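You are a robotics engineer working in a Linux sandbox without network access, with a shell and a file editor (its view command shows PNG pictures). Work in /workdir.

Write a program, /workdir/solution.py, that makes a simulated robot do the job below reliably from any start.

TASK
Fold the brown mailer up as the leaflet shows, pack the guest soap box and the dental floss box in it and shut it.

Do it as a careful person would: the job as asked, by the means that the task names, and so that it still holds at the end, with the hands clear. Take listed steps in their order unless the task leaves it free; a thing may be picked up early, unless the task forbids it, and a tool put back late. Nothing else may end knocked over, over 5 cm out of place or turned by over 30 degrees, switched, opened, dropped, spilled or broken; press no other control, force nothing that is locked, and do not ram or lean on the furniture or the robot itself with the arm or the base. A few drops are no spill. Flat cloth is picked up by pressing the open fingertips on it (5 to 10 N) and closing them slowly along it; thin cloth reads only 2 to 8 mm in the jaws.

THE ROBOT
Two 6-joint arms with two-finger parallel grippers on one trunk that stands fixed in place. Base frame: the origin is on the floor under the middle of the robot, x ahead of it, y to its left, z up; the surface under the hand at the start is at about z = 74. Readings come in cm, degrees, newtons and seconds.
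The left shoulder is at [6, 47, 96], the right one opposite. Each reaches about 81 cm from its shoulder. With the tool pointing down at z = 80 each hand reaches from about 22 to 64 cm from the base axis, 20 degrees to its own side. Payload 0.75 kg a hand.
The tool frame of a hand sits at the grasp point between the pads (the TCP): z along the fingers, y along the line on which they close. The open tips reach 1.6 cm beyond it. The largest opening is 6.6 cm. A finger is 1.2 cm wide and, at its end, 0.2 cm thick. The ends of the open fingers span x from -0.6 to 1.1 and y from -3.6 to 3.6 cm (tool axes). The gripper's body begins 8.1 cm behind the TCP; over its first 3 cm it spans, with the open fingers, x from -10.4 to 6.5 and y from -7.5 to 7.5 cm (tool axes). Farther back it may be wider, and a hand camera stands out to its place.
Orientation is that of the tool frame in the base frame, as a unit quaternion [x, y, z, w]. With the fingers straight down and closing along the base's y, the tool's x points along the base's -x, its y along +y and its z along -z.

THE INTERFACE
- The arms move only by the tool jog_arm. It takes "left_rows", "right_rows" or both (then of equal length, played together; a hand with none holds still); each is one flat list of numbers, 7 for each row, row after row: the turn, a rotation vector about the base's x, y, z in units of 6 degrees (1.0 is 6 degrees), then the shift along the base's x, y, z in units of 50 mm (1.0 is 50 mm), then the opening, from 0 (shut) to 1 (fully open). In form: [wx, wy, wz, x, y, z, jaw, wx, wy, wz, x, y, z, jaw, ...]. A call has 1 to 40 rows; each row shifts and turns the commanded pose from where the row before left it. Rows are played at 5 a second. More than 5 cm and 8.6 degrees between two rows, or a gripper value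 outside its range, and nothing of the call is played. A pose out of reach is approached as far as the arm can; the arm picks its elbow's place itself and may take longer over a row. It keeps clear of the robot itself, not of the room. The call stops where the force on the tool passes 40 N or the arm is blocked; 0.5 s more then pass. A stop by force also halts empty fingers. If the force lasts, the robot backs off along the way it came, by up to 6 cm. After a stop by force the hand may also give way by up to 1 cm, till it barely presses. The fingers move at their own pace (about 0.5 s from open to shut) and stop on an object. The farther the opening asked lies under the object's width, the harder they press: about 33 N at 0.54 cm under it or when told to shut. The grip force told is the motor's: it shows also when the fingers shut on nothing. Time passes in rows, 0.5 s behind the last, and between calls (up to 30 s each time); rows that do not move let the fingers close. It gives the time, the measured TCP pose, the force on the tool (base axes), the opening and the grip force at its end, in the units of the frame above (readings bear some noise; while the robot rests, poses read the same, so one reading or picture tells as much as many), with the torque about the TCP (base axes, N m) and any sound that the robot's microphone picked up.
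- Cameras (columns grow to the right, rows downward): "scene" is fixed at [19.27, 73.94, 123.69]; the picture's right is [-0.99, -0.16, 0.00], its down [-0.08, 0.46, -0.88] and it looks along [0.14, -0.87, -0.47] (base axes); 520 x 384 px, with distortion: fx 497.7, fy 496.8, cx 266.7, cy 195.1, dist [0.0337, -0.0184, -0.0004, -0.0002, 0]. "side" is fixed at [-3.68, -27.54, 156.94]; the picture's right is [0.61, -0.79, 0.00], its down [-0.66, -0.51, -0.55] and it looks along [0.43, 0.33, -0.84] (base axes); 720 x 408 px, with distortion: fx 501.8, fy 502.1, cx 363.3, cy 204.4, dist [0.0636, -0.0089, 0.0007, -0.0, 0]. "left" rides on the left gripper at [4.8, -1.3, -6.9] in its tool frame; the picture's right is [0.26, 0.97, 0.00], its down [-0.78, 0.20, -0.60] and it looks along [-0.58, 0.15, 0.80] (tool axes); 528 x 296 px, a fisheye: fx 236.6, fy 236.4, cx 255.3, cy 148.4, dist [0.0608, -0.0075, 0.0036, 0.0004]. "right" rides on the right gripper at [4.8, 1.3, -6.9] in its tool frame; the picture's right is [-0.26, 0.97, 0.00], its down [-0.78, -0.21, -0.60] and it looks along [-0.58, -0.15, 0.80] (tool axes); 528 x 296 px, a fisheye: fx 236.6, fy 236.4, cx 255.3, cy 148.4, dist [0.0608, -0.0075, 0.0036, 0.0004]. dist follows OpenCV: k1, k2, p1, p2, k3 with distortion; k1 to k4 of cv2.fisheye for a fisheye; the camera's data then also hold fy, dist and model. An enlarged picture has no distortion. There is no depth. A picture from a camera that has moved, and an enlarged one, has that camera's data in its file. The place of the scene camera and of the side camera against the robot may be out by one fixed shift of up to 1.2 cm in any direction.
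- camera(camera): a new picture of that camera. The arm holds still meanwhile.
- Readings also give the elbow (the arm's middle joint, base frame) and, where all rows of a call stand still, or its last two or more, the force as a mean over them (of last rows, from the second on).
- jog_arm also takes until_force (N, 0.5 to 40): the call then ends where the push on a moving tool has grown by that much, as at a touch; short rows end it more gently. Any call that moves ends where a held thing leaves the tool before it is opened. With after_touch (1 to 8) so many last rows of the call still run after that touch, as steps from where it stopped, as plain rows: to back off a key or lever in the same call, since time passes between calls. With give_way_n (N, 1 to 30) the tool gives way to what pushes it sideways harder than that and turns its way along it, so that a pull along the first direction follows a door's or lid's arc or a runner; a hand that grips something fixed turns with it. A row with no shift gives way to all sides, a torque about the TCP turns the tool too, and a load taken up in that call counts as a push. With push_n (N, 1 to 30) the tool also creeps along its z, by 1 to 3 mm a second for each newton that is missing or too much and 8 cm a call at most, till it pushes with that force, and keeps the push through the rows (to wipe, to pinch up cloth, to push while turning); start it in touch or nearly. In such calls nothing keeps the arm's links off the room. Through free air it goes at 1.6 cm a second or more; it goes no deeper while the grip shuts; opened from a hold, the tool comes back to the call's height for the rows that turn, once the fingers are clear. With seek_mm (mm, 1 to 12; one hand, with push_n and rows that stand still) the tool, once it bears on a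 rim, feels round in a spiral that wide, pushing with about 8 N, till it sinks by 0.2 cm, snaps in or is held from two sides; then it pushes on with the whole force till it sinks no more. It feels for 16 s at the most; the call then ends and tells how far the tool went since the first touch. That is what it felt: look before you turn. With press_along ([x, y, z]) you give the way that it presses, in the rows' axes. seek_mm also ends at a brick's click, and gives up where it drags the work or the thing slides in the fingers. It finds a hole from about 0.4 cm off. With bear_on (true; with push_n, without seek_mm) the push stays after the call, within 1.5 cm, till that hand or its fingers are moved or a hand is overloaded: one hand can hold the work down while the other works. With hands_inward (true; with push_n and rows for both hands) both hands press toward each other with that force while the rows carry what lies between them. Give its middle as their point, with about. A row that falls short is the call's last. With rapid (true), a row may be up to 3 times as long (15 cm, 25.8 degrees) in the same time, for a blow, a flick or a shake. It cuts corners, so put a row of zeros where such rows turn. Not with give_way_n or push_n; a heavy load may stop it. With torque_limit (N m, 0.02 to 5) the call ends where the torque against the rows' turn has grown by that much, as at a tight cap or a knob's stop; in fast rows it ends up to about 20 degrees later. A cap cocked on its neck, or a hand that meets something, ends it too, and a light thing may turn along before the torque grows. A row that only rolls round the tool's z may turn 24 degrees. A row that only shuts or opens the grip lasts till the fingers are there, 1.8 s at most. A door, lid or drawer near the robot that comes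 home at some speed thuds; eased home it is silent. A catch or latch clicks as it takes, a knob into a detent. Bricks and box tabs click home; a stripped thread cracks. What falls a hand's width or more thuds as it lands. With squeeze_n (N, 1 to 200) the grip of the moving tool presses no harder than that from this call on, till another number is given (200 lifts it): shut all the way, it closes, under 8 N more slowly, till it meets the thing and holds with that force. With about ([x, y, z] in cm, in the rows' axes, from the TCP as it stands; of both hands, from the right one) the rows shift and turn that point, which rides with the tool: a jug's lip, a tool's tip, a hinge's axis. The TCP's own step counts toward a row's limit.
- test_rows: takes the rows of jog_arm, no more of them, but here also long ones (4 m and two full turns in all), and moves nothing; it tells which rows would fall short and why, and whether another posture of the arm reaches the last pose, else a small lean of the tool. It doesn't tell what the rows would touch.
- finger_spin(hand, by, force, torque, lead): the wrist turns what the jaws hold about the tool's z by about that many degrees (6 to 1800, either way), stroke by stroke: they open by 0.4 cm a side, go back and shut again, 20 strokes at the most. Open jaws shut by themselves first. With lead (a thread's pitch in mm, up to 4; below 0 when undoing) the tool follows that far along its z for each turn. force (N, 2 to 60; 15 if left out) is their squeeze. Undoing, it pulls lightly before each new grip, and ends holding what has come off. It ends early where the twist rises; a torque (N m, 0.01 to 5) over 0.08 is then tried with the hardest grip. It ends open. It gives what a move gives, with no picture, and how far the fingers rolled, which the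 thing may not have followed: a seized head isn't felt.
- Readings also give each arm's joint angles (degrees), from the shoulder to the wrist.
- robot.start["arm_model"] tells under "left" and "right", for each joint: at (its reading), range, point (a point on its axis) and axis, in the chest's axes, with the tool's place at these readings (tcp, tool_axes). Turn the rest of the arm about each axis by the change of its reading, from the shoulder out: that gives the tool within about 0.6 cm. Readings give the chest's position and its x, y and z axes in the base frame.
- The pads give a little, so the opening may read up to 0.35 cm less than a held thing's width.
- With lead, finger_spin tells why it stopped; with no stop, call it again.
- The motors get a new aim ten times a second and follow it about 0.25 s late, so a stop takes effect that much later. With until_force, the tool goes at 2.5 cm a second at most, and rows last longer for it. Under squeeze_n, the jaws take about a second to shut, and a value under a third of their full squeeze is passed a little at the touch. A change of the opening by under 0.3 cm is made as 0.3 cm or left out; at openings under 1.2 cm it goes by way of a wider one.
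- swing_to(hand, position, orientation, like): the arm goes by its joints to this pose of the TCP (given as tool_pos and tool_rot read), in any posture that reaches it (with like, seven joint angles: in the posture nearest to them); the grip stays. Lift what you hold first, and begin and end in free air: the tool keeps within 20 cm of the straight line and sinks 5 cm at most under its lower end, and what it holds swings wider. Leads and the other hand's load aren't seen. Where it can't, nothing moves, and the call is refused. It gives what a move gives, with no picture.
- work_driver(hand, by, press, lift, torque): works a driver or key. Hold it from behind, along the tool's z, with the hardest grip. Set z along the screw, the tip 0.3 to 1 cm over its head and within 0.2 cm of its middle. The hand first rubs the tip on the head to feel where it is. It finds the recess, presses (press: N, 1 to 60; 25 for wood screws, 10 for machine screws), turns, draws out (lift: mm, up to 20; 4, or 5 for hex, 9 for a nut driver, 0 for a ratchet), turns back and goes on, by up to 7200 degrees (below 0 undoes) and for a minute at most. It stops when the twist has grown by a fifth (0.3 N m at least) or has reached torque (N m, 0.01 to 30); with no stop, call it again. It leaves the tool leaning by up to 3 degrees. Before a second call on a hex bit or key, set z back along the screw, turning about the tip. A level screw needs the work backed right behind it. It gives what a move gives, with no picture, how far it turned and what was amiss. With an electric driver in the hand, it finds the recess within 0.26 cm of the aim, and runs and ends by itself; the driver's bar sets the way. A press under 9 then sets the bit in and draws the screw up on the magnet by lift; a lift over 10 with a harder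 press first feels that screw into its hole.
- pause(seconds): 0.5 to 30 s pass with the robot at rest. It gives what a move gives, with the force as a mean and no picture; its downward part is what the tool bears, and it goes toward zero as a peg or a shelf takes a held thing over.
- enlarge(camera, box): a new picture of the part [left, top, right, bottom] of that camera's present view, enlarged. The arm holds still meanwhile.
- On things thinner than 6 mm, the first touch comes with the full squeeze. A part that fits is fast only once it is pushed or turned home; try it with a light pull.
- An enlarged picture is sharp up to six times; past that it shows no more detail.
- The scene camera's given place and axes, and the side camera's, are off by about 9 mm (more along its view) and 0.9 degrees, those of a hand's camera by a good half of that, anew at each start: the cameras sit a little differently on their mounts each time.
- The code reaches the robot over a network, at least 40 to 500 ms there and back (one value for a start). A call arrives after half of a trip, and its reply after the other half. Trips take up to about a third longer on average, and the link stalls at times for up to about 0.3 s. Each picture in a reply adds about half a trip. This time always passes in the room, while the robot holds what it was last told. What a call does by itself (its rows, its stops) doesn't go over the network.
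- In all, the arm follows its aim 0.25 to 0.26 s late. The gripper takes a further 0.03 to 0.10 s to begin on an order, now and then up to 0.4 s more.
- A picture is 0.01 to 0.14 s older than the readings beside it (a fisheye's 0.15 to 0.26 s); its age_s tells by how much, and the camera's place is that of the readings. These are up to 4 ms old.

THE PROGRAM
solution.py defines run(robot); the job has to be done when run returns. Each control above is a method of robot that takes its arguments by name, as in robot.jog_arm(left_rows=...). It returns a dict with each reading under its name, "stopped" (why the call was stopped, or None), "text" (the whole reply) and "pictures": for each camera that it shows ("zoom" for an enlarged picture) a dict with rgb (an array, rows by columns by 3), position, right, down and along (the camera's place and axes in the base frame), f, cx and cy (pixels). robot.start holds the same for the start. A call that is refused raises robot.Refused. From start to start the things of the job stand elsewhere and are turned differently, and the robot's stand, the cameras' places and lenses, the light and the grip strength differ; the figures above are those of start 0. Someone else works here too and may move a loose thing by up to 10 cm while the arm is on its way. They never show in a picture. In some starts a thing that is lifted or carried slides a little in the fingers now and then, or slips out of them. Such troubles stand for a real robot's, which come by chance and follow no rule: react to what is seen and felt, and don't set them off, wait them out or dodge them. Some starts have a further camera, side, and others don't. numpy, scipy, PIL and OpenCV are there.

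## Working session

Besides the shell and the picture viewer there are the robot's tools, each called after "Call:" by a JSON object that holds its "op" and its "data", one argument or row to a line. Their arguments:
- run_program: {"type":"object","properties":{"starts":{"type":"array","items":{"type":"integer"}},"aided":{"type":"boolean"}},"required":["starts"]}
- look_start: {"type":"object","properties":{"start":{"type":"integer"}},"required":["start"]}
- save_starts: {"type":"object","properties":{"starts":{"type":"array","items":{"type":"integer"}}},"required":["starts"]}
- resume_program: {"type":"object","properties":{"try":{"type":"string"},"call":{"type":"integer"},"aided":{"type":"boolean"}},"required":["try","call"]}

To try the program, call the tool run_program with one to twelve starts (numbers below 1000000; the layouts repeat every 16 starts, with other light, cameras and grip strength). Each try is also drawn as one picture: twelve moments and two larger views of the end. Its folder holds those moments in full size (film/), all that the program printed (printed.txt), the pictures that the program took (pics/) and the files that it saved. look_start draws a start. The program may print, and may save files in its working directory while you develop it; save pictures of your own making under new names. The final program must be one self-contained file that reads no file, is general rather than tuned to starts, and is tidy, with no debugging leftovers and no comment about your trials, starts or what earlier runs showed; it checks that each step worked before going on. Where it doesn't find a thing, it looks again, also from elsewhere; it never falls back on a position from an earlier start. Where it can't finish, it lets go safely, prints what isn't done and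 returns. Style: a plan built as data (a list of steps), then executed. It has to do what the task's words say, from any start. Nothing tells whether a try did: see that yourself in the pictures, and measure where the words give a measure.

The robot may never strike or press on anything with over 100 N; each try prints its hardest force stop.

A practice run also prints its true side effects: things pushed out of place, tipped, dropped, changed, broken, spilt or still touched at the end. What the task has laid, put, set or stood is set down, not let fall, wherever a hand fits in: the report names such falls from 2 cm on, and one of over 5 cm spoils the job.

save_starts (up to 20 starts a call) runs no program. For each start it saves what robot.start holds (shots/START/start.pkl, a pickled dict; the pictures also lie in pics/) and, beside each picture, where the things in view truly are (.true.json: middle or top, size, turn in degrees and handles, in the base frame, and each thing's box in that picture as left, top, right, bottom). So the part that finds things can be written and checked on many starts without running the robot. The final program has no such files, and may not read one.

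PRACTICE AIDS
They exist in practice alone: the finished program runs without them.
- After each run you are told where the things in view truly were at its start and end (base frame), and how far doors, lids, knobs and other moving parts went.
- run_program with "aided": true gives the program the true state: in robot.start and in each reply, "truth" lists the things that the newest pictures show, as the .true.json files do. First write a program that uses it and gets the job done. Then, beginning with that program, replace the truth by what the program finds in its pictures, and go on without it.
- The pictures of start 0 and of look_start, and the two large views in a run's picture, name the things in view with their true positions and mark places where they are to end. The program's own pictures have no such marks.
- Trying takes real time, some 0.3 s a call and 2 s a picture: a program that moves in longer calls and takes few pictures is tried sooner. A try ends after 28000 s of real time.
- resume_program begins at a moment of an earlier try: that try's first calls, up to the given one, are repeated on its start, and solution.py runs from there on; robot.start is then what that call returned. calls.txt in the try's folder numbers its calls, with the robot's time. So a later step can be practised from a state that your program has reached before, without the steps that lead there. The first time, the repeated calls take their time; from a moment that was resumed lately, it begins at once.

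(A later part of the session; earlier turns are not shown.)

```bash
cd /workdir && cat src/d_steps.py
```

```text
# ---------------------------------------------------------------- the steps

def pointing(heading, dip, roll=0, lean=0):
    """Tool axes in the mailer's frame, as for the left hand.

    heading 0 points to the lid and 90 inward, dip 90 is straight down; roll 0 has the hand camera
    underneath; lean then tips the whole hand toward the robot."""
    return rot_y(-lean) @ rot_z(-heading) @ rot_y(90 + dip) @ rot_z(roll)


def slide_in(start, distance):
    """A fingertip is set on the table and moved ahead just above it."""
    ahead = unit(start.axes[:, 2] * (1, 1, 0))
    start = start.but(point=(*start.point[:2], TABLE + 0.15))
    return [start.moved(3 * UP), start.moved(0.9 * UP), start.but(rows=3),
            start.moved(distance * ahead + 0.45 * UP, pace=0.7)]


WALLS = {'back': 1, 'front': -1}
BOX_PLACE = vec(41, 0, 0)
INSIDE_PIN = ('pin', (0.3, 2.5), (90, 70, 60, 12))
LOOKOUTS = {'walls': (pointing(85, 68), (0, 7, 2), 27), 'lid': (pointing(80, 48), (2, 2, 7), 29)}


class Job:
    def __init__(self, robot):
        self.arms = Arms(robot)
        self.eyes = Eyes(robot, self.arms)
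        self.mailer = None
        self.holds = {}

    # -------- helpers

    def aim(self, hand, point, axes, opening, finger=0, force=(0, 0, 0), mailer=None, **more):
        """A pose given in the mailer's frame as for the left hand, mirrored for the right one."""
        mailer = mailer or self.mailer
        s, frame = SIDE[hand], mailer.axes
        mirror = np.diag([1, s, 1])
        return Aim(mailer.at(*mirror @ point), frame @ mirror @ axes @ mirror, opening, s * finger,
                   frame @ mirror @ force, **more)

    def seen_by(self, hand, panel, u, v, z, mailer=None):
        """Where a point of the flat blank is in the mailer's frame, both mirrored for the right hand."""
        s, mailer = SIDE[hand], mailer or self.mailer
        return mailer.local(mailer.point(panel, u, s * v, z)) * (1, s, 1)

    def obstacles(self):
        frames = self.mailer.frames()
        points = np.vstack([PANEL_POINTS[name] @ axes.T + shift for name, (axes, shift) in frames.items()])
        return np.c_[points, np.full(len(points), 0.3)]

    def travel(self, paths):
        self.arms.travel(paths, self.obstacles())

    def follow(self, hand, path, settle_at=None, **options):
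        """Travels to the path's first pose and goes through the others."""
        self.travel({hand: path})
        if settle_at is not None:
            if settle_at:
                self.arms.stroke({hand: path[1:settle_at + 1]})
            self.arms.settle(hand)
        rest = path[(settle_at or 0) + 1:]
        if rest:
            self.arms.stroke({hand: rest}, **options)

    def together(self, path_of, settle_at):
        paths = {hand: path_of(hand) for hand in SIDE}
        self.travel(paths)
        if settle_at:
            self.arms.stroke({hand: path[1:settle_at + 1] for hand, path in paths.items()})
        self.arms.settle(*SIDE)
        self.arms.stroke({hand: path[settle_at + 1:] for hand, path in paths.items()})

    def sight(self, hand, axes, target, distance, mailer=None):
        """The pose from which a hand's camera sees a place in the mailer's frame over its fingertips."""
        camera = vec(*target) - axes @ CLEAR_SIGHT * distance
        return self.aim(hand, camera + axes @ (TIP - (4.8, -1.3, -6.9)), axes, FULL_OPEN, mailer=mailer)

    def views_from(self, axes, target, distance, mailer=None):
        self.travel({hand: [self.sight(hand, axes, target, distance, mailer)] for hand in SIDE if hand not in self.holds})
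        self.arms.wait(0.5)
        return [self.eyes.view(hand) for hand in SIDE]

    def stand_by(self, *hands):
        self.travel({hand: [self.sight(hand, *LOOKOUTS['walls'])] for hand in hands})

    def look(self, lookout='walls'):
        self.mailer = self.eyes.track(self.views_from(*LOOKOUTS[lookout]), self.mailer)

    def survey(self):
        for hand in SIDE:
            self.arms.anchor(hand)
        first = [View(picture) for picture in self.arms.robot.start['pictures'].values()]
        self.mailer = Mailer(34, 0, 0)
        views = self.views_from(pointing(90, 90), (2, 0, 0), 40)
        self.mailer, match = search_blank(first + views)
        x, y, _ = self.mailer.at(4, 0, 0)
        middle = Mailer(np.clip(x, 34, 42), np.clip(y, -7, 7), 0)
        for axes, target, distance in [(pointing(90, 72, 65), (-3, 6, 0), 21), (pointing(90, 88), (0, 7, 0), 19),
                                       (pointing(100, 55, -20), (2, 0, 5), 22), (pointing(100, 50, -90), (9, 5, 0), 22),
                                       (pointing(90, 75, -70), (5, 7, 0), 22), (pointing(30, 75, -50), (4, 12, 0), 22)]:
            views += self.views_from(axes, target, distance, middle)
        self.mailer, share = self.eyes.calibrate(views, self.mailer)

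    # -------- holding the mailer

    def hold(self, hand, how, *where):
        """Has one hand hold the mailer, and the other stand by."""
        if self.holds != {hand: (how, where)}:
            self.let_go()
            self.stand_by(OTHER[hand])
            self.follow(hand, getattr(self, how)(hand, *where), 1)
            self.holds = {hand: (how, where)}

    def let_go(self):
        for hand in self.holds:
            free = self.arms[hand].aim.but(force=(0, 0, 0), rows=3)
            free = free.moved(0.8 * UP) if self.holds[hand][0] == 'pin' else free.but(opening=3)
            self.arms.stroke({hand: [free, free.backed(6, pace=3, rows=1).moved(2 * UP)]})
        self.holds = {}

    def pin(self, hand, place, posture, opening=0, force=22):
        """Presses the card down with both fingertips; place is that of the one nearer the lid."""
        axes = pointing(*posture)
        on = self.aim(hand, (*place, CARD + 0.5 * abs(axes[2, 0])), axes, opening, 1).by_finger(0)
        return [on.backed(4).moved(3 * UP), on.moved(0.8 * UP), on.but(force=-force * UP, rows=4)]

    def clamp(self, hand):
        """Grips the front wall, stands it upright and presses it down."""
        shape = self.mailer.copy()

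        def at(angle, opening, **more):
            shape['front'] = angle
            point = self.seen_by(hand, 'front', -HALF_DEPTH - 3.8, 2.6, CARD / 2, shape)
            return self.aim(hand, point, pointing(90, 54, 180, 90 - angle), opening, **more)

        now = self.mailer['front']
        return [at(now, 3).backed(6), at(now, 3), at(now, 0, rows=3), at(86, 0, force=-10 * UP, rows=3)]

    def drag(self, x, y, heading):
        self.let_go()
        self.look()
        spot = (8, 10.6, CARD + 0.2) if self.mailer['back'] < 10 else (0, 12, CARD + 0.2)
        start, shape = self.mailer.state[:3], self.mailer.copy()
        paths = {}
        for hand in SIDE:
            path = []
            for part in np.linspace(0, 1, 5):
                shape.state[:3] = start + part * (vec(x, y, heading) - start)
                path.append(self.aim(hand, spot, pointing(95, 65), 0, force=-5 * UP, mailer=shape, pace=1, rows=2))
            path[1:] = [b.but(force=b.force + 3 * unit(b.point - a.point + 1e-9)) for a, b in zip(path, path[1:])]
            paths[hand] = [path[0].moved(lift * UP, force=(0, 0, 0)) for lift in (3, 0.8)] + path \
                + [path[-1].but(force=-5 * UP)] + [path[-1].moved(lift * UP, force=(0, 0, 0), pace=3) for lift in (0.8, 4)]
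        self.travel(paths)
        self.mailer = shape
        self.arms.stroke({hand: path[1:] for hand, path in paths.items()})

    # -------- folding

    def flick(self, hand, edge, heading, length, angle=50, push=14):
        """Lifts a flap off the table by a fingertip pushed on its edge, and lets it spring back part way."""
        held = self.arms[OTHER[hand]].aim
        touch = self.aim(hand, (*edge, 0.15), pointing(heading, 68, -90), 5.5, 1)
        ahead = unit(touch.axes[:, 2] * (1, 1, 0))

        def braced(path):
            self.arms.stroke({hand: path, OTHER[hand]: [held.but(force=held.force - 0.5 * aim.force * (1, 1, 0), rows=1)
                                                        for aim in path]})

        before = touch.moved(-0.6 * ahead)
        self.follow(hand, [before.moved(3 * UP), before.moved(0.8 * UP)], 1)
        braced([before.but(force=-6 * UP, rows=3), touch.but(force=5 * ahead - 5 * UP, rows=3),
                touch.but(force=push * ahead - 4.5 * UP, rows=5)])
        touch = touch.moved((self.arms[hand].pose(touch.finger).point - touch.point) * (1, 1, 0))
        path = []
        for a in np.linspace(0, angle, 8)[1:]:
            along = ahead * cos(a) - UP * sin(a)
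            path.append(touch.moved(length * (ahead - along), force=push * along, pace=0.5))
        braced(path + [path[-1].but(rows=8), path[3], path[3].moved(-1.5 * ahead, force=(0, 0, 0), rows=3)])

    def flick_ear(self, hand, wall):
        s = WALLS[wall]
        self.hold(OTHER[hand], 'pin', (7.5 * s + 2.75, 4), (90, 60), 5.5)
        self.look()
        self.flick(hand, (7.5 * s, 13.2), 90, 4.7)
        self.mailer[f'{hand} {wall} ear'] = 14

    def raise_wall(self, wall):
        self.let_go()
        self.look()
        s, start, shape = WALLS[wall], max(self.mailer[wall], 0), self.mailer.copy()
        flat = start < 22
        dip, most, rest = (3, 62, 32) if flat else (27, 164, 88)
        place = self.mailer.state[:3]
        goal = place * (1, 1, 0) if flat else BOX_PLACE

        def at(hand, angle, opening=0, finger=0, down=0, carried=0, **more):
            ear = f'{hand} {wall} ear'
            shape.state[:3] = place + carried * (goal - place)
            shape[wall], shape[ear] = angle, 43 if flat else np.interp(angle, (35, 90, 164), (28, -8, -38))
            point = self.seen_by(hand, ear, s * (HALF_DEPTH + 3.1), EAR_HINGE + 1.8, CARD / 2, shape)
            axes = pointing(90 - s * shape[ear], dip, 0, s * (angle - 90))
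            return self.aim(hand, point, axes, opening, finger, -down * UP, shape, **more)

        def fold(hand):
            path = slide_in(at(hand, 0, 3.6, s).backed(5.9), 2.4) if start < 12 else \
                [at(hand, start, 5).backed(distance) for distance in (8, 5, 2.5, 0)]
            path += [at(hand, start, rows=6), at(hand, start, rows=2)]
            for part in np.linspace(0, 1, 11)[1:]:
                angle = start + part * (most - start)
                path.append(at(hand, angle, down=angle / 40, carried=ramp(part, 0.2, 0.8)))
            return path

        def release(hand):
            free = at(hand, rest, 4, carried=1, rows=3)
            return [at(hand, angle, down=2, carried=1) for angle in np.linspace(most, rest, 5)[1:]] \
                + [free.but(opening=0, rows=4), free, free.backed(6, pace=2.5)]

        self.together(fold, 1)
        self.arms.wait(9)
        self.arms.stroke({hand: release(hand) for hand in SIDE})
        self.mailer = shape

    def fold_ear(self, hand, wall):
        self.hold(OTHER[hand], *INSIDE_PIN)
        self.look()
        s = WALLS[wall]
        ear, shape = f'{hand} {wall} ear', self.mailer.copy()
        start = min(self.mailer[ear], 60)

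        def at(angle, behind=0.15, **more):
            shape[ear] = angle
            along = np.interp(angle, (0, 60, 140), (3.8, 3.5, 4.1))
            point = self.seen_by(hand, ear, s * (HALF_DEPTH + 1.1), EAR_HINGE + along, CARD / 2 - behind, shape)
            axes = pointing(np.interp(angle, (0, 120), (90 + 8 * s, 84 - 6 * s)), 37)
            return self.aim(hand, (*point[:2], 1.5), axes, 0 if wall == 'back' else 5.5, -s, **{'pace': 0.8, **more})

        path = [at(start, 2).backed(4), at(start, 2, pace=1.5)]
        self.follow(hand, path + [at(angle) for angle in np.linspace(start + 10, 146, 8)], 1)
        self.arms.wait(7)
        self.arms.stroke({hand: [at(115), at(85), at(65).backed(4, pace=2)]})
        self.mailer[ear] = 82

    def flick_side(self, hand):
        self.hold(OTHER[hand], *INSIDE_PIN)
        self.look()
        self.flick(hand, (0.1, 21), 90, 5.7)
        self.mailer[hand + ' inner'] = 12

    def roll_side(self, hand):
        self.hold(OTHER[hand], 'clamp')
        self.look()
        shape = self.mailer.copy()

        def at(v, z, dip=90, lean=25, opening=0, **more):
            axes = pointing(90, dip, -90) @ rot_y(-lean)
            return self.aim(hand, (-0.9, v, z), axes, opening, -1, **{'pace': 0.8, **more})

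        def on(outer, curl, dip=90, lean=25, radius=4.0):
            top = min(0.75 * curl, 85)
            shape[hand + ' outer'], shape[hand + ' top'], shape[hand + ' inner'] = outer, top, curl - top
            _, v, z = self.seen_by(hand, hand + ' inner', 0, 15.31 + radius, -0.1, shape)
            return at(v, z, dip, lean, max(2.5 * (curl < 90), (9.2 - v) / sin(dip)) * (outer > 80))

        free, over = at(7.3, 1.5, opening=2.4, rows=3), at(8.4, 7.3, rows=3)
        self.follow(hand, [
            at(24, 4, 48, 5), at(22.3, 0.6, 48, 5), at(20.6, 0.6, 48, 5), at(20.2, 1.8, 45, 5), at(19.6, 3.8, 40, 5),
            on(40, 5, 40, 5), on(58, 7, 48, 5), on(72, 9, 62, 5), on(86, 22, 74, 12), on(90, 45, 76, 20),
            on(90, 68, 76), on(90, 90, 76), on(90, 110, 80), on(90, 130, 86), on(90, 148, radius=4.3),
            on(90, 160, radius=4.7), on(90, 170, radius=5), on(90, 178, radius=5.2), at(8.2, 0.7, opening=0.6, rows=5),
            free, free.backed(6.5), over], 1)
        self.arms.wait(1)
        self.arms.settle(hand)
        self.arms.stroke({hand: [at(8.4, 6.2, force=-12 * UP, rows=5), at(8.4, 6.2, force=-12 * UP, rows=4), over,
                                 at(12, 11, 80, pace=3)]})
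        for name in ('outer', 'top', 'inner'):
            self.mailer[f'{hand} {name}'] = 90

    def fold_tuck(self, hand):
        self.hold(OTHER[hand], 'clamp')
        self.look('lid')
        shape, start = self.mailer.copy(), self.mailer['tuck']

        def at(angle, opening=0, **more):
            shape['tuck'] = angle
            point = self.seen_by(hand, 'tuck', TUCK_HINGE + 3.4, 5.3, CARD / 2, shape)
            axes = pointing(90, 18, 0, shape['back'] + shape['lid'] + angle - 90)
            return self.aim(hand, point, axes, opening, **more)

        self.follow(hand, [at(start, 4).backed(6), at(start, 4), at(start, rows=5)]
                    + [at(angle) for angle in np.linspace(start, 130, 10)], 0)
        self.arms.wait(3)
        self.arms.stroke({hand: [at(115), at(95), at(78), at(78, 3, rows=3), at(78, 3).backed(7, pace=2.5)]})
        self.mailer['tuck'] = 75

    def bend_wings(self):
        """Grips both lid wings and turns them forward."""
        self.let_go()
        self.look('lid')
        shape = self.mailer.copy()

        def at(hand, angle, opening=0, **more):
            wing = hand + ' wing'
            shape[wing] = angle
            point = self.seen_by(hand, wing, LID_HINGE + 5.6, WING_HINGE + 2.4, CARD / 2, shape)
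            return self.aim(hand, point, pointing(90 - angle, 15, 0, shape['back'] + shape['lid'] - 90), opening, **more)

        def fold(hand):
            start = self.mailer[hand + ' wing']
            return [at(hand, start, 4.5).backed(7), at(hand, start, 4.5), at(hand, start, rows=6)] \
                + [at(hand, angle) for angle in np.linspace(start, 86, 7)]

        self.together(fold, 0)
        self.arms.wait(3)
        self.arms.stroke({hand: [at(hand, 66), at(hand, 48), at(hand, 48, 4, rows=3), at(hand, 48, 4).backed(6, pace=2.5)]
                          for hand in SIDE})
        self.mailer['left wing'] = self.mailer['right wing'] = 45

    def press_wings(self):
        """Pushes both wings on toward the lid, and pinches them against it so that they stay square."""
        self.let_go()
        self.look('lid')
        shape = self.mailer.copy()
        axes = pointing(90, 15, 0, shape['back'] + shape['lid'] - 90)

        def at(hand, angle, behind=0.15, **more):
            wing = hand + ' wing'
            shape[wing] = angle
            point = self.seen_by(hand, wing, LID_HINGE + 5.4, WING_HINGE + 3.7, CARD / 2 - behind, shape)
            opening = 3.7 * sin(angle) + CARD + np.interp(angle, (100, 135), (1.2, 0))
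            return self.aim(hand, point, axes, opening, -1, **{'pace': 0.8, **more})

        def fold(hand):
            start = self.mailer[hand + ' wing']
            return [at(hand, start, 1).backed(6), at(hand, start, 1, pace=1.5)] \
                + [at(hand, angle) for angle in np.linspace(start, 160, 10)]

        self.together(fold, 1)
        for hand in SIDE:
            self.arms[hand].squeeze = GENTLE_SQUEEZE
        self.arms.stroke({hand: [self.arms[hand].aim.by_finger(0).but(opening=0, rows=6)] for hand in SIDE})
        self.arms.wait(5)
        for hand in SIDE:
            self.arms[hand].squeeze = FULL_SQUEEZE
            self.arms[hand].aim = at(hand, 158)
        self.arms.stroke({hand: [at(hand, 140), at(hand, 120), at(hand, 100), at(hand, 85), at(hand, 85).backed(8, pace=2)]
                          for hand in SIDE})
        self.mailer['left wing'] = self.mailer['right wing'] = 93

    def steady(self, hand):
        """Presses on the top of a side wall, from outside."""
        on = self.aim(hand, (-1.2, 8.1, 6.45), pointing(90, 52, 180), 5)
        return [on.backed(4).moved(2 * UP), on.moved(0.8 * UP), on.but(force=-14 * UP, rows=4)]

    def lower_lid(self, hand):
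        self.hold(OTHER[hand], 'steady')
        self.look('lid')
        shape, start = self.mailer.copy(), self.mailer['lid']

        def at(angle, behind=0.15, **more):
            shape['lid'] = angle
            point = self.seen_by(hand, 'lid', TUCK_HINGE - 1.8, 3, CARD / 2 - behind, shape)
            return self.aim(hand, point, pointing(90, 45, 180, np.interp(angle, (0, 70), (-28, 0))), 0, **{'pace': 1, **more})

        self.follow(hand, [at(start, 2).backed(5), at(start, 2)] + [at(angle) for angle in np.linspace(start, 70, 8)], 1)
        self.arms.wait(3)
        self.arms.stroke({hand: [at(55), at(40), at(30), at(30).backed(5, pace=2)]})
        self.mailer['lid'] = 38

    def shut_lid(self, hand):
        self.hold(OTHER[hand], 'steady')
        self.look('lid')
        shape, lid, tuck = self.mailer.copy(), self.mailer['lid'], self.mailer['tuck']

        def on(panel, u):
            return self.seen_by(hand, panel, TUCK_HINGE + u, 2, -0.15, shape)

        def astride(lid, tuck, push=0.0):
            """One fingertip on the tuck flap, the other on the lid; the back wall gives to the push."""
            shape['lid'], shape['tuck'], shape['back'] = lid, tuck, 85 if push else self.mailer['back']
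            u, _, z = on('lid', -2.5) - on('tuck', 3.4)
            axes = pointing(90, 76, 0, np.degrees(np.arctan2(z, u)))
            return self.aim(hand, on('tuck', 3.4), axes, np.hypot(u, z), -1, (push, 0, -push), pace=0.6, rows=2)

        def atop(lid, press=3.0, **more):
            shape['lid'], shape['back'] = lid, 87
            return self.aim(hand, on('lid', -2.5), pointing(90, 76, 0, 10), 5, 1, -press * UP, pace=0.6, **more)

        touch = astride(lid, tuck)
        self.follow(hand, [touch.backed(6), touch.backed(1.2, pace=1.5), touch, astride(lid + 4, (tuck + 112) / 2, 2),
                           astride(lid + 9, 112, 4), astride(57, 114, 4)], 1)
        self.arms.settle(hand)
        self.arms.wait(1)
        self.arms.stroke({hand: [astride(64, 113, 4), astride(72, 110, 4)]})
        self.arms.settle(hand)
        self.arms.wait(1)
        self.arms.stroke({hand: [atop(71, rows=6), atop(80), atop(90)]})
        self.arms.wait(1)
        self.arms.stroke({hand: [atop(94, 14, rows=5)]})
        self.arms.wait(1)
        self.arms.stroke({hand: [atop(85, 0), atop(85, 0).backed(8, pace=2)]})
        self.mailer['lid'] = self.mailer['tuck'] = 90


def panel_points(outline, gap=1.5):
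    """Points spread over a panel."""
    low, high = outline.min(0), outline.max(0)
    grid = corners(*[np.linspace(a, b, int((b - a) / gap) + 2) for a, b in zip(low, high)], (CARD / 2,))
    inside = [cv2.pointPolygonTest(outline.astype(np.float32), tuple(p[:2]), True) > -0.2 for p in grid]
    return np.vstack([grid[inside], np.c_[outline, np.full(len(outline), CARD / 2)]])


PANEL_POINTS = {name: panel_points(panel['outline']) for name, panel in PANELS.items()}

PLAN = [('survey',), ('drag', 33, -2, 0), ('flick_ear', 'left', 'back'), ('flick_ear', 'right', 'back'),
        ('raise_wall', 'back'), ('raise_wall', 'back'),
        ('flick_ear', 'left', 'front'), ('flick_ear', 'right', 'front'),
        ('raise_wall', 'front'), ('raise_wall', 'front'),
        ('fold_ear', 'right', 'front'), ('fold_ear', 'right', 'back'), ('flick_side', 'right'),
        ('fold_ear', 'left', 'front'), ('fold_ear', 'left', 'back'), ('flick_side', 'left'),
        ('roll_side', 'left'), ('roll_side', 'right'),
        ('fold_tuck', 'right'), ('bend_wings',), ('press_wings',), ('lower_lid', 'left'), ('shut_lid', 'left')]
```

```bash
cd /workdir && cat src/c_vision.py && cat exp/real.py && cat tools/mk.py
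```

```text
# ---------------------------------------------------------------- seeing

CALIBRATION_DOUBT = np.tile(np.r_[[1.5] * 6, [0.4] * 3, [0.5] * 3], 2)     # per hand: joints, camera place, turn
VIEW_DOUBT = np.r_[[0.06] * 3, [0.2] * 3]
CLEAR_SIGHT = vec(-0.38, 0.08, 0.92)                                       # tool axes: just past the fingertips


def depth_inside(outline, points):
    """How far points lie inside a convex outline (below 0 outside)."""
    sides = np.roll(outline, -1, 0) - outline
    normals = np.c_[sides[:, 1], -sides[:, 0]] / np.linalg.norm(sides, axis=1)[:, None]
    return ((outline * normals).sum(1) - points[..., :2] @ normals.T).min(-1)


def blank_edges(gap=0.5):
    """Points along the blank's cut edges: place, outward normal and panel number."""
    found = []
    for number, panel in enumerate(PANELS.values()):
        for a, b in zip(panel['outline'], np.roll(panel['outline'], -1, 0)):
            length, along = np.linalg.norm(b - a), unit(b - a)
            count, out = max(1, int((length - 0.2) / gap)), vec(along[1], -along[0])
            for k in range(count):
                u, v = place = a + along * (length / 2 + (k - (count - 1) / 2) * gap)
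                free = all(depth_inside(p['outline'], place + 0.05 * out) < 0 for p in PANELS.values())
                tab, notch = abs(u) < 1.2 and abs(v) > 20, u < -10 and abs(v) < 1.4
                if free and not tab and not notch:
                    found.append((u, v, *out, number))
    for s in (1, -1):
        found += [(u, s * v, 0, s * out, 0) for u in (-0.6, -0.2, 0.2, 0.6) for v, out in ((8, 1), (8.44, -1))]
        found += [(out * 1.07, s * 8.22, -out, 0, 0) for out in (1, -1)]
    found = np.array(found)
    return np.c_[found[:, :2], np.full(len(found), CARD / 2)], np.c_[found[:, 2:4], 0 * found[:, 0]], \
        found[:, 4].astype(int)


def carried_by(crease, panel):
    return panel is not None and (panel == crease or carried_by(crease, PANELS[panel]['parent']))


EDGE_PLACE, EDGE_OUT, EDGE_PANEL = blank_edges()
EDGE_CARRIED = np.array([[carried_by(crease, panel) for crease in CREASES] for panel in PANELS])[EDGE_PANEL]


def sample(image, pixels):
    pixels = pixels.astype(np.float32).reshape(len(pixels), -1, 2)
    return cv2.remap(image, pixels[..., 0], pixels[..., 1], cv2.INTER_LINEAR, borderMode=cv2.BORDER_CONSTANT)


def ramp(values, low, high):
    return np.clip((values - low) / (high - low), 0, 1)


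class View:
    """A picture, where it was taken from, and what its colours say."""

    def __init__(self, picture, hand=None, reading=None):
        self.picture, self.hand, self.reading = picture, hand, reading
        self.place = vec(*picture['position'])
        left, _, right = np.linalg.svd(np.stack([picture[key] for key in ('right', 'down', 'along')], 1))
        self.axes = left @ right
        self.nudge = np.zeros(6)
        if hand:
            tcp, tool = forward(hand, reading)[:2]
            self.mount = ((self.place - tcp) @ tool, tool.T @ self.axes)
        red, green, blue = np.moveaxis(cv2.GaussianBlur(picture['rgb'].astype(np.float32), (0, 0), 0.8) + 4, 2, 0)
        self.warmth, self.yellowness, self.light = np.log(red / green), np.log(green / blue), np.log(red + 15)
        self.card = ramp(self.warmth, -0.08, 0.1) * ramp(self.warmth + self.yellowness, 0.22, 0.38) \
            * ramp(self.yellowness, 0.1, 0.2)
        self.table = (self.warmth < -0.05) & (self.yellowness > 0.07)
        grey = cv2.blur(np.abs(red - green) + np.abs(green - blue), (3, 3)) < 0.22 * green + 2
        robot = cv2.morphologyEx((grey & (green < 95)).astype(np.uint8), cv2.MORPH_OPEN, np.ones((7, 7)))
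        self.open = cv2.erode(1 - robot, np.ones((7, 7)), borderValue=0).astype(np.float32)

    def locate(self, calibration):
        """Places a hand's camera by the arm's joint offsets and the camera's own."""
        tcp, self.tool, self.joint_axes, self.joint_places = forward(self.hand, self.reading + calibration[:6])
        own = calibration[6:] + self.nudge
        self.place = tcp + self.tool @ (self.mount[0] + own[:3])
        self.axes = self.tool @ from_rotvec(own[3:]) @ self.mount[1]

    def project(self, points):
        picture = self.picture
        x, y, z = np.moveaxis((points - self.place) @ self.axes, -1, 0)
        if picture.get('model') == 'fisheye':
            radius = np.hypot(x, y) + 1e-9
            angle = np.arctan2(radius, z)
            scale = angle * np.polyval([*picture['dist'][::-1], 1], angle ** 2) / radius
        else:
            z = np.maximum(z, 0.01)
            k1, k2 = picture.get('dist', (0, 0))[:2]
            scale = np.polyval([k2, k1, 1], np.minimum((x * x + y * y) / z ** 2, 1.5)) / z
        return np.stack([picture['f'] * x * scale + picture['cx'],
                         picture.get('fy', picture['f']) * y * scale + picture['cy']], -1)


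class Edges:
    """The mailer's cut edges as one view should show them."""

    def __init__(self, view, frames):
        axes, shifts = (np.array(part) for part in zip(*frames.values()))
        own = axes[EDGE_PANEL]
        middle = np.einsum('nij,nj->ni', own, EDGE_PLACE) + shifts[EDGE_PANEL]
        out = np.einsum('nij,nj->ni', own, EDGE_OUT)
        face = own[:, :, 2] * np.sign(((view.place - middle) * own[:, :, 2]).sum(1))[:, None]
        points = middle + face * CARD / 2
        distance = np.linalg.norm(points - view.place, axis=1)
        rays = (points - view.place) / distance[:, None]
        hidden, backed = np.zeros((2, len(points)), bool)
        for number, panel in enumerate(PANELS.values()):
            eye, local = (view.place - shifts[number]) @ axes[number], rays @ axes[number]
            reach = (CARD / 2 - eye[2]) / (local[:, 2] + 1e-9)
            within = depth_inside(panel['outline'], eye + local * reach[:, None])
            met = (within > -0.25) & (reach > 0) & (EDGE_PANEL != number)
            hidden |= met & (reach < distance - 0.1)
            backed |= met
        pixels = view.project(points)
        self.index = np.nonzero(~hidden & (sample(view.open, pixels)[:, 0] > 0.5) & ((rays * face).sum(1) < -0.12))[0]
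        self.points, self.pixels, self.backed, out, face = (
            part[self.index] for part in (points, pixels, backed, out, face))
        slopes = np.stack([(view.project(self.points + 0.01 * e) - self.pixels) / 0.01 for e in np.eye(3)], -1)
        along = np.einsum('nij,nj->ni', slopes, np.cross(out, face))
        self.along = along / np.linalg.norm(along, axis=1)[:, None]
        across = self.along[:, ::-1] * (1, -1)
        self.across = across * np.sign(np.einsum('ni,nij,nj->n', across, slopes, out))[:, None]
        self.pull = np.einsum('ni,nij->nj', self.across, slopes)
        self.cut_shows = -(self.pull * face).sum(1) * CARD > 0.8
        self.view, self.frames = view, frames

    def strength(self, reach):
        """How much each place across each edge looks like that edge, in steps of a pixel."""
        steps = np.arange(-reach - 5, reach + 6)
        pixels = self.pixels[:, None] + self.across[:, None] * steps[None, :, None]
        light, card, free = (sum(sample(image, pixels + k * self.along[:, None]) for k in (-1.5, 0, 1.5)) / 3
                             for image in (self.view.light, self.view.card, self.view.open))

        def at(values, offset):
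            return values[:, 5 + offset:len(steps) - 5 + offset]

        darker = (at(light, -1) - at(light, 1)) / 0.25
        shade = np.where(self.cut_shows[:, None], np.maximum(darker, 0), np.abs(darker) * 0.7)
        colour = np.maximum(at(card, -1) - at(card, 1), 0) * 1.5
        outline = np.where(self.backed[:, None], 1, 1 - 0.75 * at(card, 5))
        return (shade + colour) * outline * at(card, -3) * np.minimum(at(free, -2), at(free, 2))

    def misfit(self, doubt):
        """How many pixels farther out each edge is seen, looking as far as its doubt asks, and how clearly."""
        reach = int(min(2.5 * doubt.max(), 45)) + 2
        strength, steps = self.strength(reach), np.arange(-reach, reach + 1)
        before, here, after = strength[:, :-2], strength[:, 1:-1], strength[:, 2:]
        liking = np.tanh(here) * (here >= before) * (here > after) * (here > 0.35) \
            * np.exp(-0.5 * (steps[1:-1] / (1.5 * doubt[:, None])) ** 2)
        best = (np.arange(len(here)), liking.argmax(1))
        bend = np.minimum(before[best] - 2 * here[best] + after[best], -1e-6)
        return steps[1:-1][best[1]] + 0.5 * (before[best] - after[best]) / bend * (liking[best] > 0), \
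            np.tanh(here[best]) * (liking[best] > 0.05)

    def swing(self, axes, places):
        """Pixels that each edge moves outward per degree about each of some axes."""
        return np.radians(np.cross(self.points, self.pull) @ axes.T - self.pull @ np.cross(axes, places).T)

    def by_mailer(self):
        axes = np.array([UP] + [self.frames[name][0] @ PANELS[name]['axis'] for name in CREASES])
        places = np.array([own @ PANELS[name]['pivot'] + shift for name, (own, shift) in self.frames.items()])
        swing = self.swing(axes, places)
        return np.c_[self.pull[:, :2], swing[:, 0], swing[:, 1:] * EDGE_CARRIED[self.index]]

    def by_calibration(self):
        view = self.view
        return -np.c_[self.swing(view.joint_axes, view.joint_places), self.pull @ view.tool,
                      self.swing(view.tool.T, np.tile(view.place, (3, 1)))]


def hand_slice(hand, first=0):
    return slice(first, first + 12) if hand == 'left' else slice(first + 12, first + 24)


def fit_mailer(views, guess, doubt, calibration, calibration_doubt=1e-3):
    """Fits the mailer (and the calibration, if in doubt) to the edges in some views.

    Returns the mailer, the calibration, and the share of the edges that are seen where they should be."""
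    size = len(guess.state)
    prior = np.r_[guess.state, calibration, np.zeros(6 * len(views))]
    spread = np.r_[doubt, np.broadcast_to(calibration_doubt, 24), np.tile(VIEW_DOUBT, len(views))]
    values, mailer = prior.copy(), guess.copy()
    for width in (1, 1, 0.7, 0.5, 0.35, 0.25, 0.15, 0.08, 0.04, 0.02):
        normal, pull, agree = np.diag(spread ** -2.), (prior - values) / spread ** 2, []
        mailer.state = values[:size].copy()
        frames, seen = mailer.frames(), []
        for k, view in enumerate(views):
            own = slice(size + 24 + 6 * k, size + 30 + 6 * k)
            view.nudge = values[own].copy()
            view.locate(values[hand_slice(view.hand, size)])
            edges = Edges(view, frames)
            if len(edges.index):
                slopes = np.zeros((len(edges.index), len(values)))
                slopes[:, :size] = edges.by_mailer()
                slopes[:, hand_slice(view.hand, size)] = edges.by_calibration()
                slopes[:, own] = slopes[:, hand_slice(view.hand, size)][:, 6:]
                leeway = np.minimum(width * np.linalg.norm(slopes * spread, axis=1), 18) + 1
                seen.append((slopes, leeway, *edges.misfit(leeway)))
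        if not seen:
            return guess, calibration, 0.0
        slopes, leeway, misfit, clear = map(np.concatenate, zip(*seen))
        step = np.zeros(len(values))
        for scale in (2, 1.2, 0.8, 0.8):
            weights = clear / (0.4 * leeway + 0.6) ** 2 / (1 + ((misfit - slopes @ step) / (scale * leeway)) ** 2) ** 2
            step = np.linalg.solve(normal + slopes.T @ (slopes * weights[:, None]), pull + slopes.T @ (weights * misfit))
        values += step
    mailer.state = values[:size].copy()
    return mailer, values[size:size + 24], np.mean((clear > 0) & (np.abs(misfit) < 1.5))


def table_grid(gap):
    """Points on the table's top in front of the robot, as rows of equal x."""
    x, y = np.meshgrid(np.arange(0, 95, gap), np.arange(-70, 70, gap), indexing='ij')
    return np.stack([x, y, np.full(x.shape, TABLE + CARD)], -1)


def search_blank(views):
    """The place of the flat blank that best explains where the views show card, and how well (up to 1)."""
    grid = table_grid(1.0)
    votes = np.array([[sample(image, view.project(grid)) for image in ((2 * view.card - 1) * view.open, view.open)]
                      for view in views]).sum(0)
    evidence = cv2.copyMakeBorder(votes[0] / np.maximum(votes[1], 1), 32, 32, 32, 32, cv2.BORDER_CONSTANT)
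    best = (-1, None)
    for heading in range(-180, 180, 4):
        shape = np.zeros((65, 65), np.float32)
        for panel in PANELS.values():
            outline = panel['outline'] @ rot_z(heading)[:2, :2].T + 32
            cv2.fillConvexPoly(shape, np.round(outline[:, ::-1] * 16).astype(np.int32), 1, shift=4)
        pattern = 2 * shape - cv2.dilate(shape, np.ones((7, 7)))
        _, score, _, (column, row) = cv2.minMaxLoc(cv2.matchTemplate(evidence, pattern, cv2.TM_CCORR))
        if score / np.abs(pattern).sum() > best[0]:
            best = (score / np.abs(pattern).sum(), Mailer(*grid[row, column, :2], heading))
    return best[::-1]


def doubts(place=0.5, heading=2.0, creases=2.0, special=None):
    doubt = np.r_[place, place, heading, np.full(len(CREASES), creases)]
    for crease, degrees in (special or {}).items():
        doubt[3 + CREASES.index(crease)] = degrees
    return doubt


class Eyes:
    """The hand cameras, and what has been learnt about them and the arms."""

    def __init__(self, robot, arms):
        self.robot, self.arms = robot, arms
        self.calibration = np.zeros(24)

    def view(self, hand):
        view = View(self.robot.camera(camera=hand)['pictures'][hand], hand, self.arms[hand].reading)
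        view.locate(self.calibration[hand_slice(hand)])
        return view

    def calibrate(self, views, guess):
        mailer, self.calibration, share = fit_mailer(views, guess, doubts(1.5, 4, 0.01), np.zeros(24), CALIBRATION_DOUBT)
        for hand in SIDE:
            self.arms[hand].correct(self.calibration[hand_slice(hand)][:6])
        return mailer, share

    def track(self, views, guess):
        return fit_mailer(views, guess, doubts(0.6, 3, 5), self.calibration)[0]


# ======== practice harness
import pickle,base64,time,traceback
np.set_printoptions(precision=2,suppress=True,linewidth=200)
_log=open('log.txt','w')
def log(*a,**k): print(*a,file=_log,flush=True,**k)
def ab(n): return ''.join(w[0] for w in n.split()) if ' ' in n else n
def short(t,ref=None,lim=2.5): return 'M %.1f %.1f %.1f | '%tuple(t[:3])+' '.join('%s=%.0f'%(ab(n),a) for i,(n,a) in enumerate(zip(CREASES,t[3:])) if abs(a-(0 if ref is None else ref[3+i]))>lim)
NAMES={'back wall':'back','front wall':'front','lid':'lid','tuck flap':'tuck',**{f'{s} {a}':f'{s} {b}' for s in SIDE for a,b in(('outer wall','outer'),('wall top','top'),('inner wall','inner'),('back ear','back ear'),('front ear','front ear'),('lid wing','wing'))}}
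CENTRE={n:(lambda m:(m['m10']/m['m00'],m['m01']/m['m00']))(cv2.moments(p['outline'].astype(np.float32))) for n,p in PANELS.items()}
class Spy:
    def __init__(s,robot): s.robot=robot; s.n=0; s.start=robot.start; s.Refused=robot.Refused; s.true=Mailer(0,0,0); s.things={}; s.scene=robot.start.get('pictures',{}).get('scene'); s.t=0; s.fresh=set(); s.note(robot.start); s.shown=s.true.state*0
    def note(s,r):
        t=r.get('truth') or []; s.t=r.get('clock',s.t)
        seen={}
        for x in (t['things'] if isinstance(t,dict) else t):
            n=x['name'].replace('brown mailer ',''); s.things[n]=x
            if n=='brown mailer': s.true.state[:3]=(*x['centre'][:2],wrap(x['yaw']+90))
            if n in NAMES and 'now' in x: s.true[NAMES[n]]=x['now']; s.fresh.add(NAMES[n]); seen[NAMES[n]]=x['centre']
        lost=[c for c in CREASES if c not in seen and any(carried_by(c,n) for n in seen)]
        if lost and r.get('pictures'):
            was=np.array([s.true[c] for c in lost])
            def res(a):
                for c,v in zip(lost,a): s.true[c]=v
                return np.concatenate([s.true.point(n,*CENTRE[n])-c for n,c in seen.items()]+[(a-was)*0.004])
            if np.abs(res(was)).max()>0.35: res(least_squares(res,was).x)
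    def __getattr__(s,name):
        def f(**k):
            r=getattr(s.robot,name)(**k); s.n+=1; s.note(r)
            if r.get('stopped'): log('   STOP call',s.n,r['stopped'])
            if name not in('camera','enlarge'):
                for l in r['text'].split('\n'):
                    if l and not re.match(r'(left|right)(_tool|_wrist|_grip|_joint|_elbow|_mean| joints)|chest|clock|stop',l): log('   TXT call',s.n,l[:200])
            return r
        return f
    def zoom(s,P,half):
        p=s.scene; H,W=p['rgb'].shape[:2]; u,v=View(p).project(P); k=half*p['f']/np.linalg.norm(P-p['position'])
        a=min(k*W/H,W/2); k=a*H/W; u=np.clip(u,a,W-a); v=np.clip(v,k,H-k)
        return s.enlarge(camera='scene',box=[int(u-a),int(v-k),int(u+a),int(v+k)])
    def peek(s,tag,wide=True,views=(),guess=None):
        if not s.things: return
        if wide: s.fresh=set(); s.zoom(s.true.at(0,0,7),14)
        if 'left front ear' not in s.fresh and 40<s.true['front'] and s.true['left inner']<60: s.zoom(s.true.point('left front ear',-9,9),1.5)
        if not {'lid','tuck','left wing'}<=s.fresh and s.true['back']>40: s.zoom(s.true.point('lid',20,7),2.5)
        if s.true['left inner']>60 and s.true['right inner']>60:
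            for n in('tuck','left wing','right wing','lid'):
                if n not in s.fresh: s.zoom((guess or s.true).point(n,*CENTRE[n]),1.5)
                for v in views:
                    a,b=v.project((guess or s.true).point(n,*CENTRE[n]))
                    if n not in s.fresh and 16<a<510 and 10<b<285: s.enlarge(camera=v.hand,box=[int(a-15),int(b-9),int(a+15),int(b+9)])
        m=s.things['brown mailer']
        log('  ',tag,'c%d'%s.n,short(s.true.state,s.shown,LIM),'tilt %s'%m['tilt'] if m['tilt'] else ''); s.shown=np.where(np.abs(s.true.state-s.shown)>LIM,s.true.state,s.shown)
GIVE_UP=45; LIM=0.7 if 'fine' in VERBOSE else 2.5
def run(robot):
    spy=Spy(robot); job=Job(spy); eyes=job.eyes; record=[]; step=[0]
    if STATE:
        A,J,E,S=pickle.loads(base64.b64decode(STATE))
        for h in SIDE: vars(job.arms[h]).update(A[h]); job.arms[h].read(robot.start); job.arms[h].aim=Aim(**A[h]['aim'])
        vars(job).update(J); vars(eyes).update(E); vars(spy).update(S)
        job.mailer=Mailer(0,0,0); job.mailer.state=job._m; spy.true.state=spy._t; spy.scene['rgb']=np.zeros(spy._shape,np.uint8); spy.camera(camera='scene')
    def keep(kind,views,**k): record.append(dict(kind=kind,step=step[0],call=spy.n,views=[(v.picture,v.hand,v.reading) for v in views],true=spy.true.state.copy(),things=dict(spy.things),cal=eyes.calibration.copy(),**k))
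    track0,cal0,wait0=eyes.track,eyes.calibrate,job.arms.wait
    def track(views,guess,*a,**k):
        t=time.time(); m=track0(views,guess,*a,**k); t=time.time()-t; spy.peek('look',False,views,guess); stale=[n for n in CREASES if n not in spy.fresh and abs(guess[n]-spy.true[n])>20]; [spy.true.__setitem__(n,m[n]) for n in stale]; stale and log('   stale',stale); spy.fresh=set(); keep('track',views,guess=guess.state.copy(),args=(a,k),got=m.state.copy())
        if spy.things and np.abs(guess.state-spy.true.state)[3:].max()>GIVE_UP: log('guess',short(guess.state)); raise Failed('not as expected')
        log('      err' if spy.things else '      saw',short(m.state-spy.true.state,lim=5))
        if USE_TRUTH and spy.things:
            far=np.abs(m.state-spy.true.state)>np.r_[1,1,3,[0]*len(CREASES)]; far[:3]=far[:3].any(); m.state=np.where(far,spy.true.state,m.state)
        return m
    def calibrate(views,guess,*a,**k):
        out=cal0(views,guess,*a,**k); keep('cal',views,guess=guess.state.copy()); log('   cal',guess.state[:3],out[0].state[:3],spy.true.state[:3],out[1:]); log(eyes.calibration.reshape(2,12)); return out
    stroke0=job.arms.stroke
    def stroke(paths,**k):
        stroke0(paths,**k)
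        if VERBOSE and any(w in PLAN[step[0]][0] for w in VERBOSE):
            for h in paths: a=job.arms[h]; log('     ',h[0],'aim',job.mailer.local(a.aim.point),'d',job.mailer.local(a.pose(a.aim.finger).point)-job.mailer.local(a.aim.point),'F',a.force.round(),a.width)
    job.arms.stroke=stroke
    def wait(t):
        wait0(t)
        if t>=1: spy.peek('wait')
    eyes.track,eyes.calibrate,job.arms.wait=track,calibrate,wait
    try:
        for i in range(FIRST,LAST+1):
            st=PLAN[i]; step[0]=i; log(i,st,'t=%.0f call %d'%(spy.t,spy.n))
            getattr(job,st[0])(*st[1:]); wait0(0.5)
            pickle.dump(({h:vars(a)|{'aim':vars(a.aim)} for h,a in job.arms.arms.items()},{k:v for k,v in vars(job).items() if k not in('arms','eyes','mailer')}|{'_m':job.mailer.state},{k:v for k,v in vars(eyes).items() if k not in('robot','arms','track','calibrate')},dict(n=spy.n,scene={**spy.scene,'rgb':None},_shape=spy.scene['rgb'].shape,_t=spy.true.state)),open('state%d.pkl'%(i+1),'wb'))
        spy.peek('end')
    except Exception: log(*[l for l in traceback.format_exc().split('\n') if '^^' not in l and '~~' not in l][-4:],sep='\n')
    pickle.dump(record,open('views.pkl','wb'))

def slow_follow(self, hand, path, settle_at=None, **options):
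    self.travel({hand: path})
    if settle_at is not None:
        if settle_at: self.arms.stroke({hand: path[1:settle_at + 1]})
        self.arms.settle(hand)
    rest = path[(settle_at or 0) + 1:]
    if len(rest)<5: return self.arms.stroke({hand: rest}, **options) if rest else None
    for a in rest:
        self.arms.stroke({hand: [a]}, **options); self.arms.robot.peek('x')
        if 'cam' in VERBOSE: self.arms.robot.camera(camera=hand)
if 'slow' in VERBOSE: Job.follow=slow_follow
# mk.py FIRST LAST [run-folder to resume from] [truth=0]
import sys,base64,pickle,glob
a=[x for x in sys.argv[1:] if '=' not in x]; kw=dict(x.split('=') for x in sys.argv[1:] if '=' in x)
src=''.join(open(f).read() for f in sorted(glob.glob('/workdir/src/[a-d]_*.py'))); state=''
if len(a)>2:
    d=sorted(glob.glob(f'/workdir/runs/{a[2]}*'))[0]; b=open(f'{d}/state{a[0]}.pkl','rb').read(); state=base64.b64encode(b).decode(); print('resume',d.split('/')[-1],'call',pickle.loads(b)[3]['n'])
extra=open(kw['extra']).read() if 'extra' in kw else ''
open('/workdir/solution.py','w').write(src+f'\nVERBOSE={[w for w in kw.get("v","").split(",") if w]}\nFIRST,LAST,USE_TRUTH,STATE={a[0]},{a[1]},{kw.get("truth",1)},{state!r}\n'+open('/workdir/exp/real.py').read()+extra)
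```

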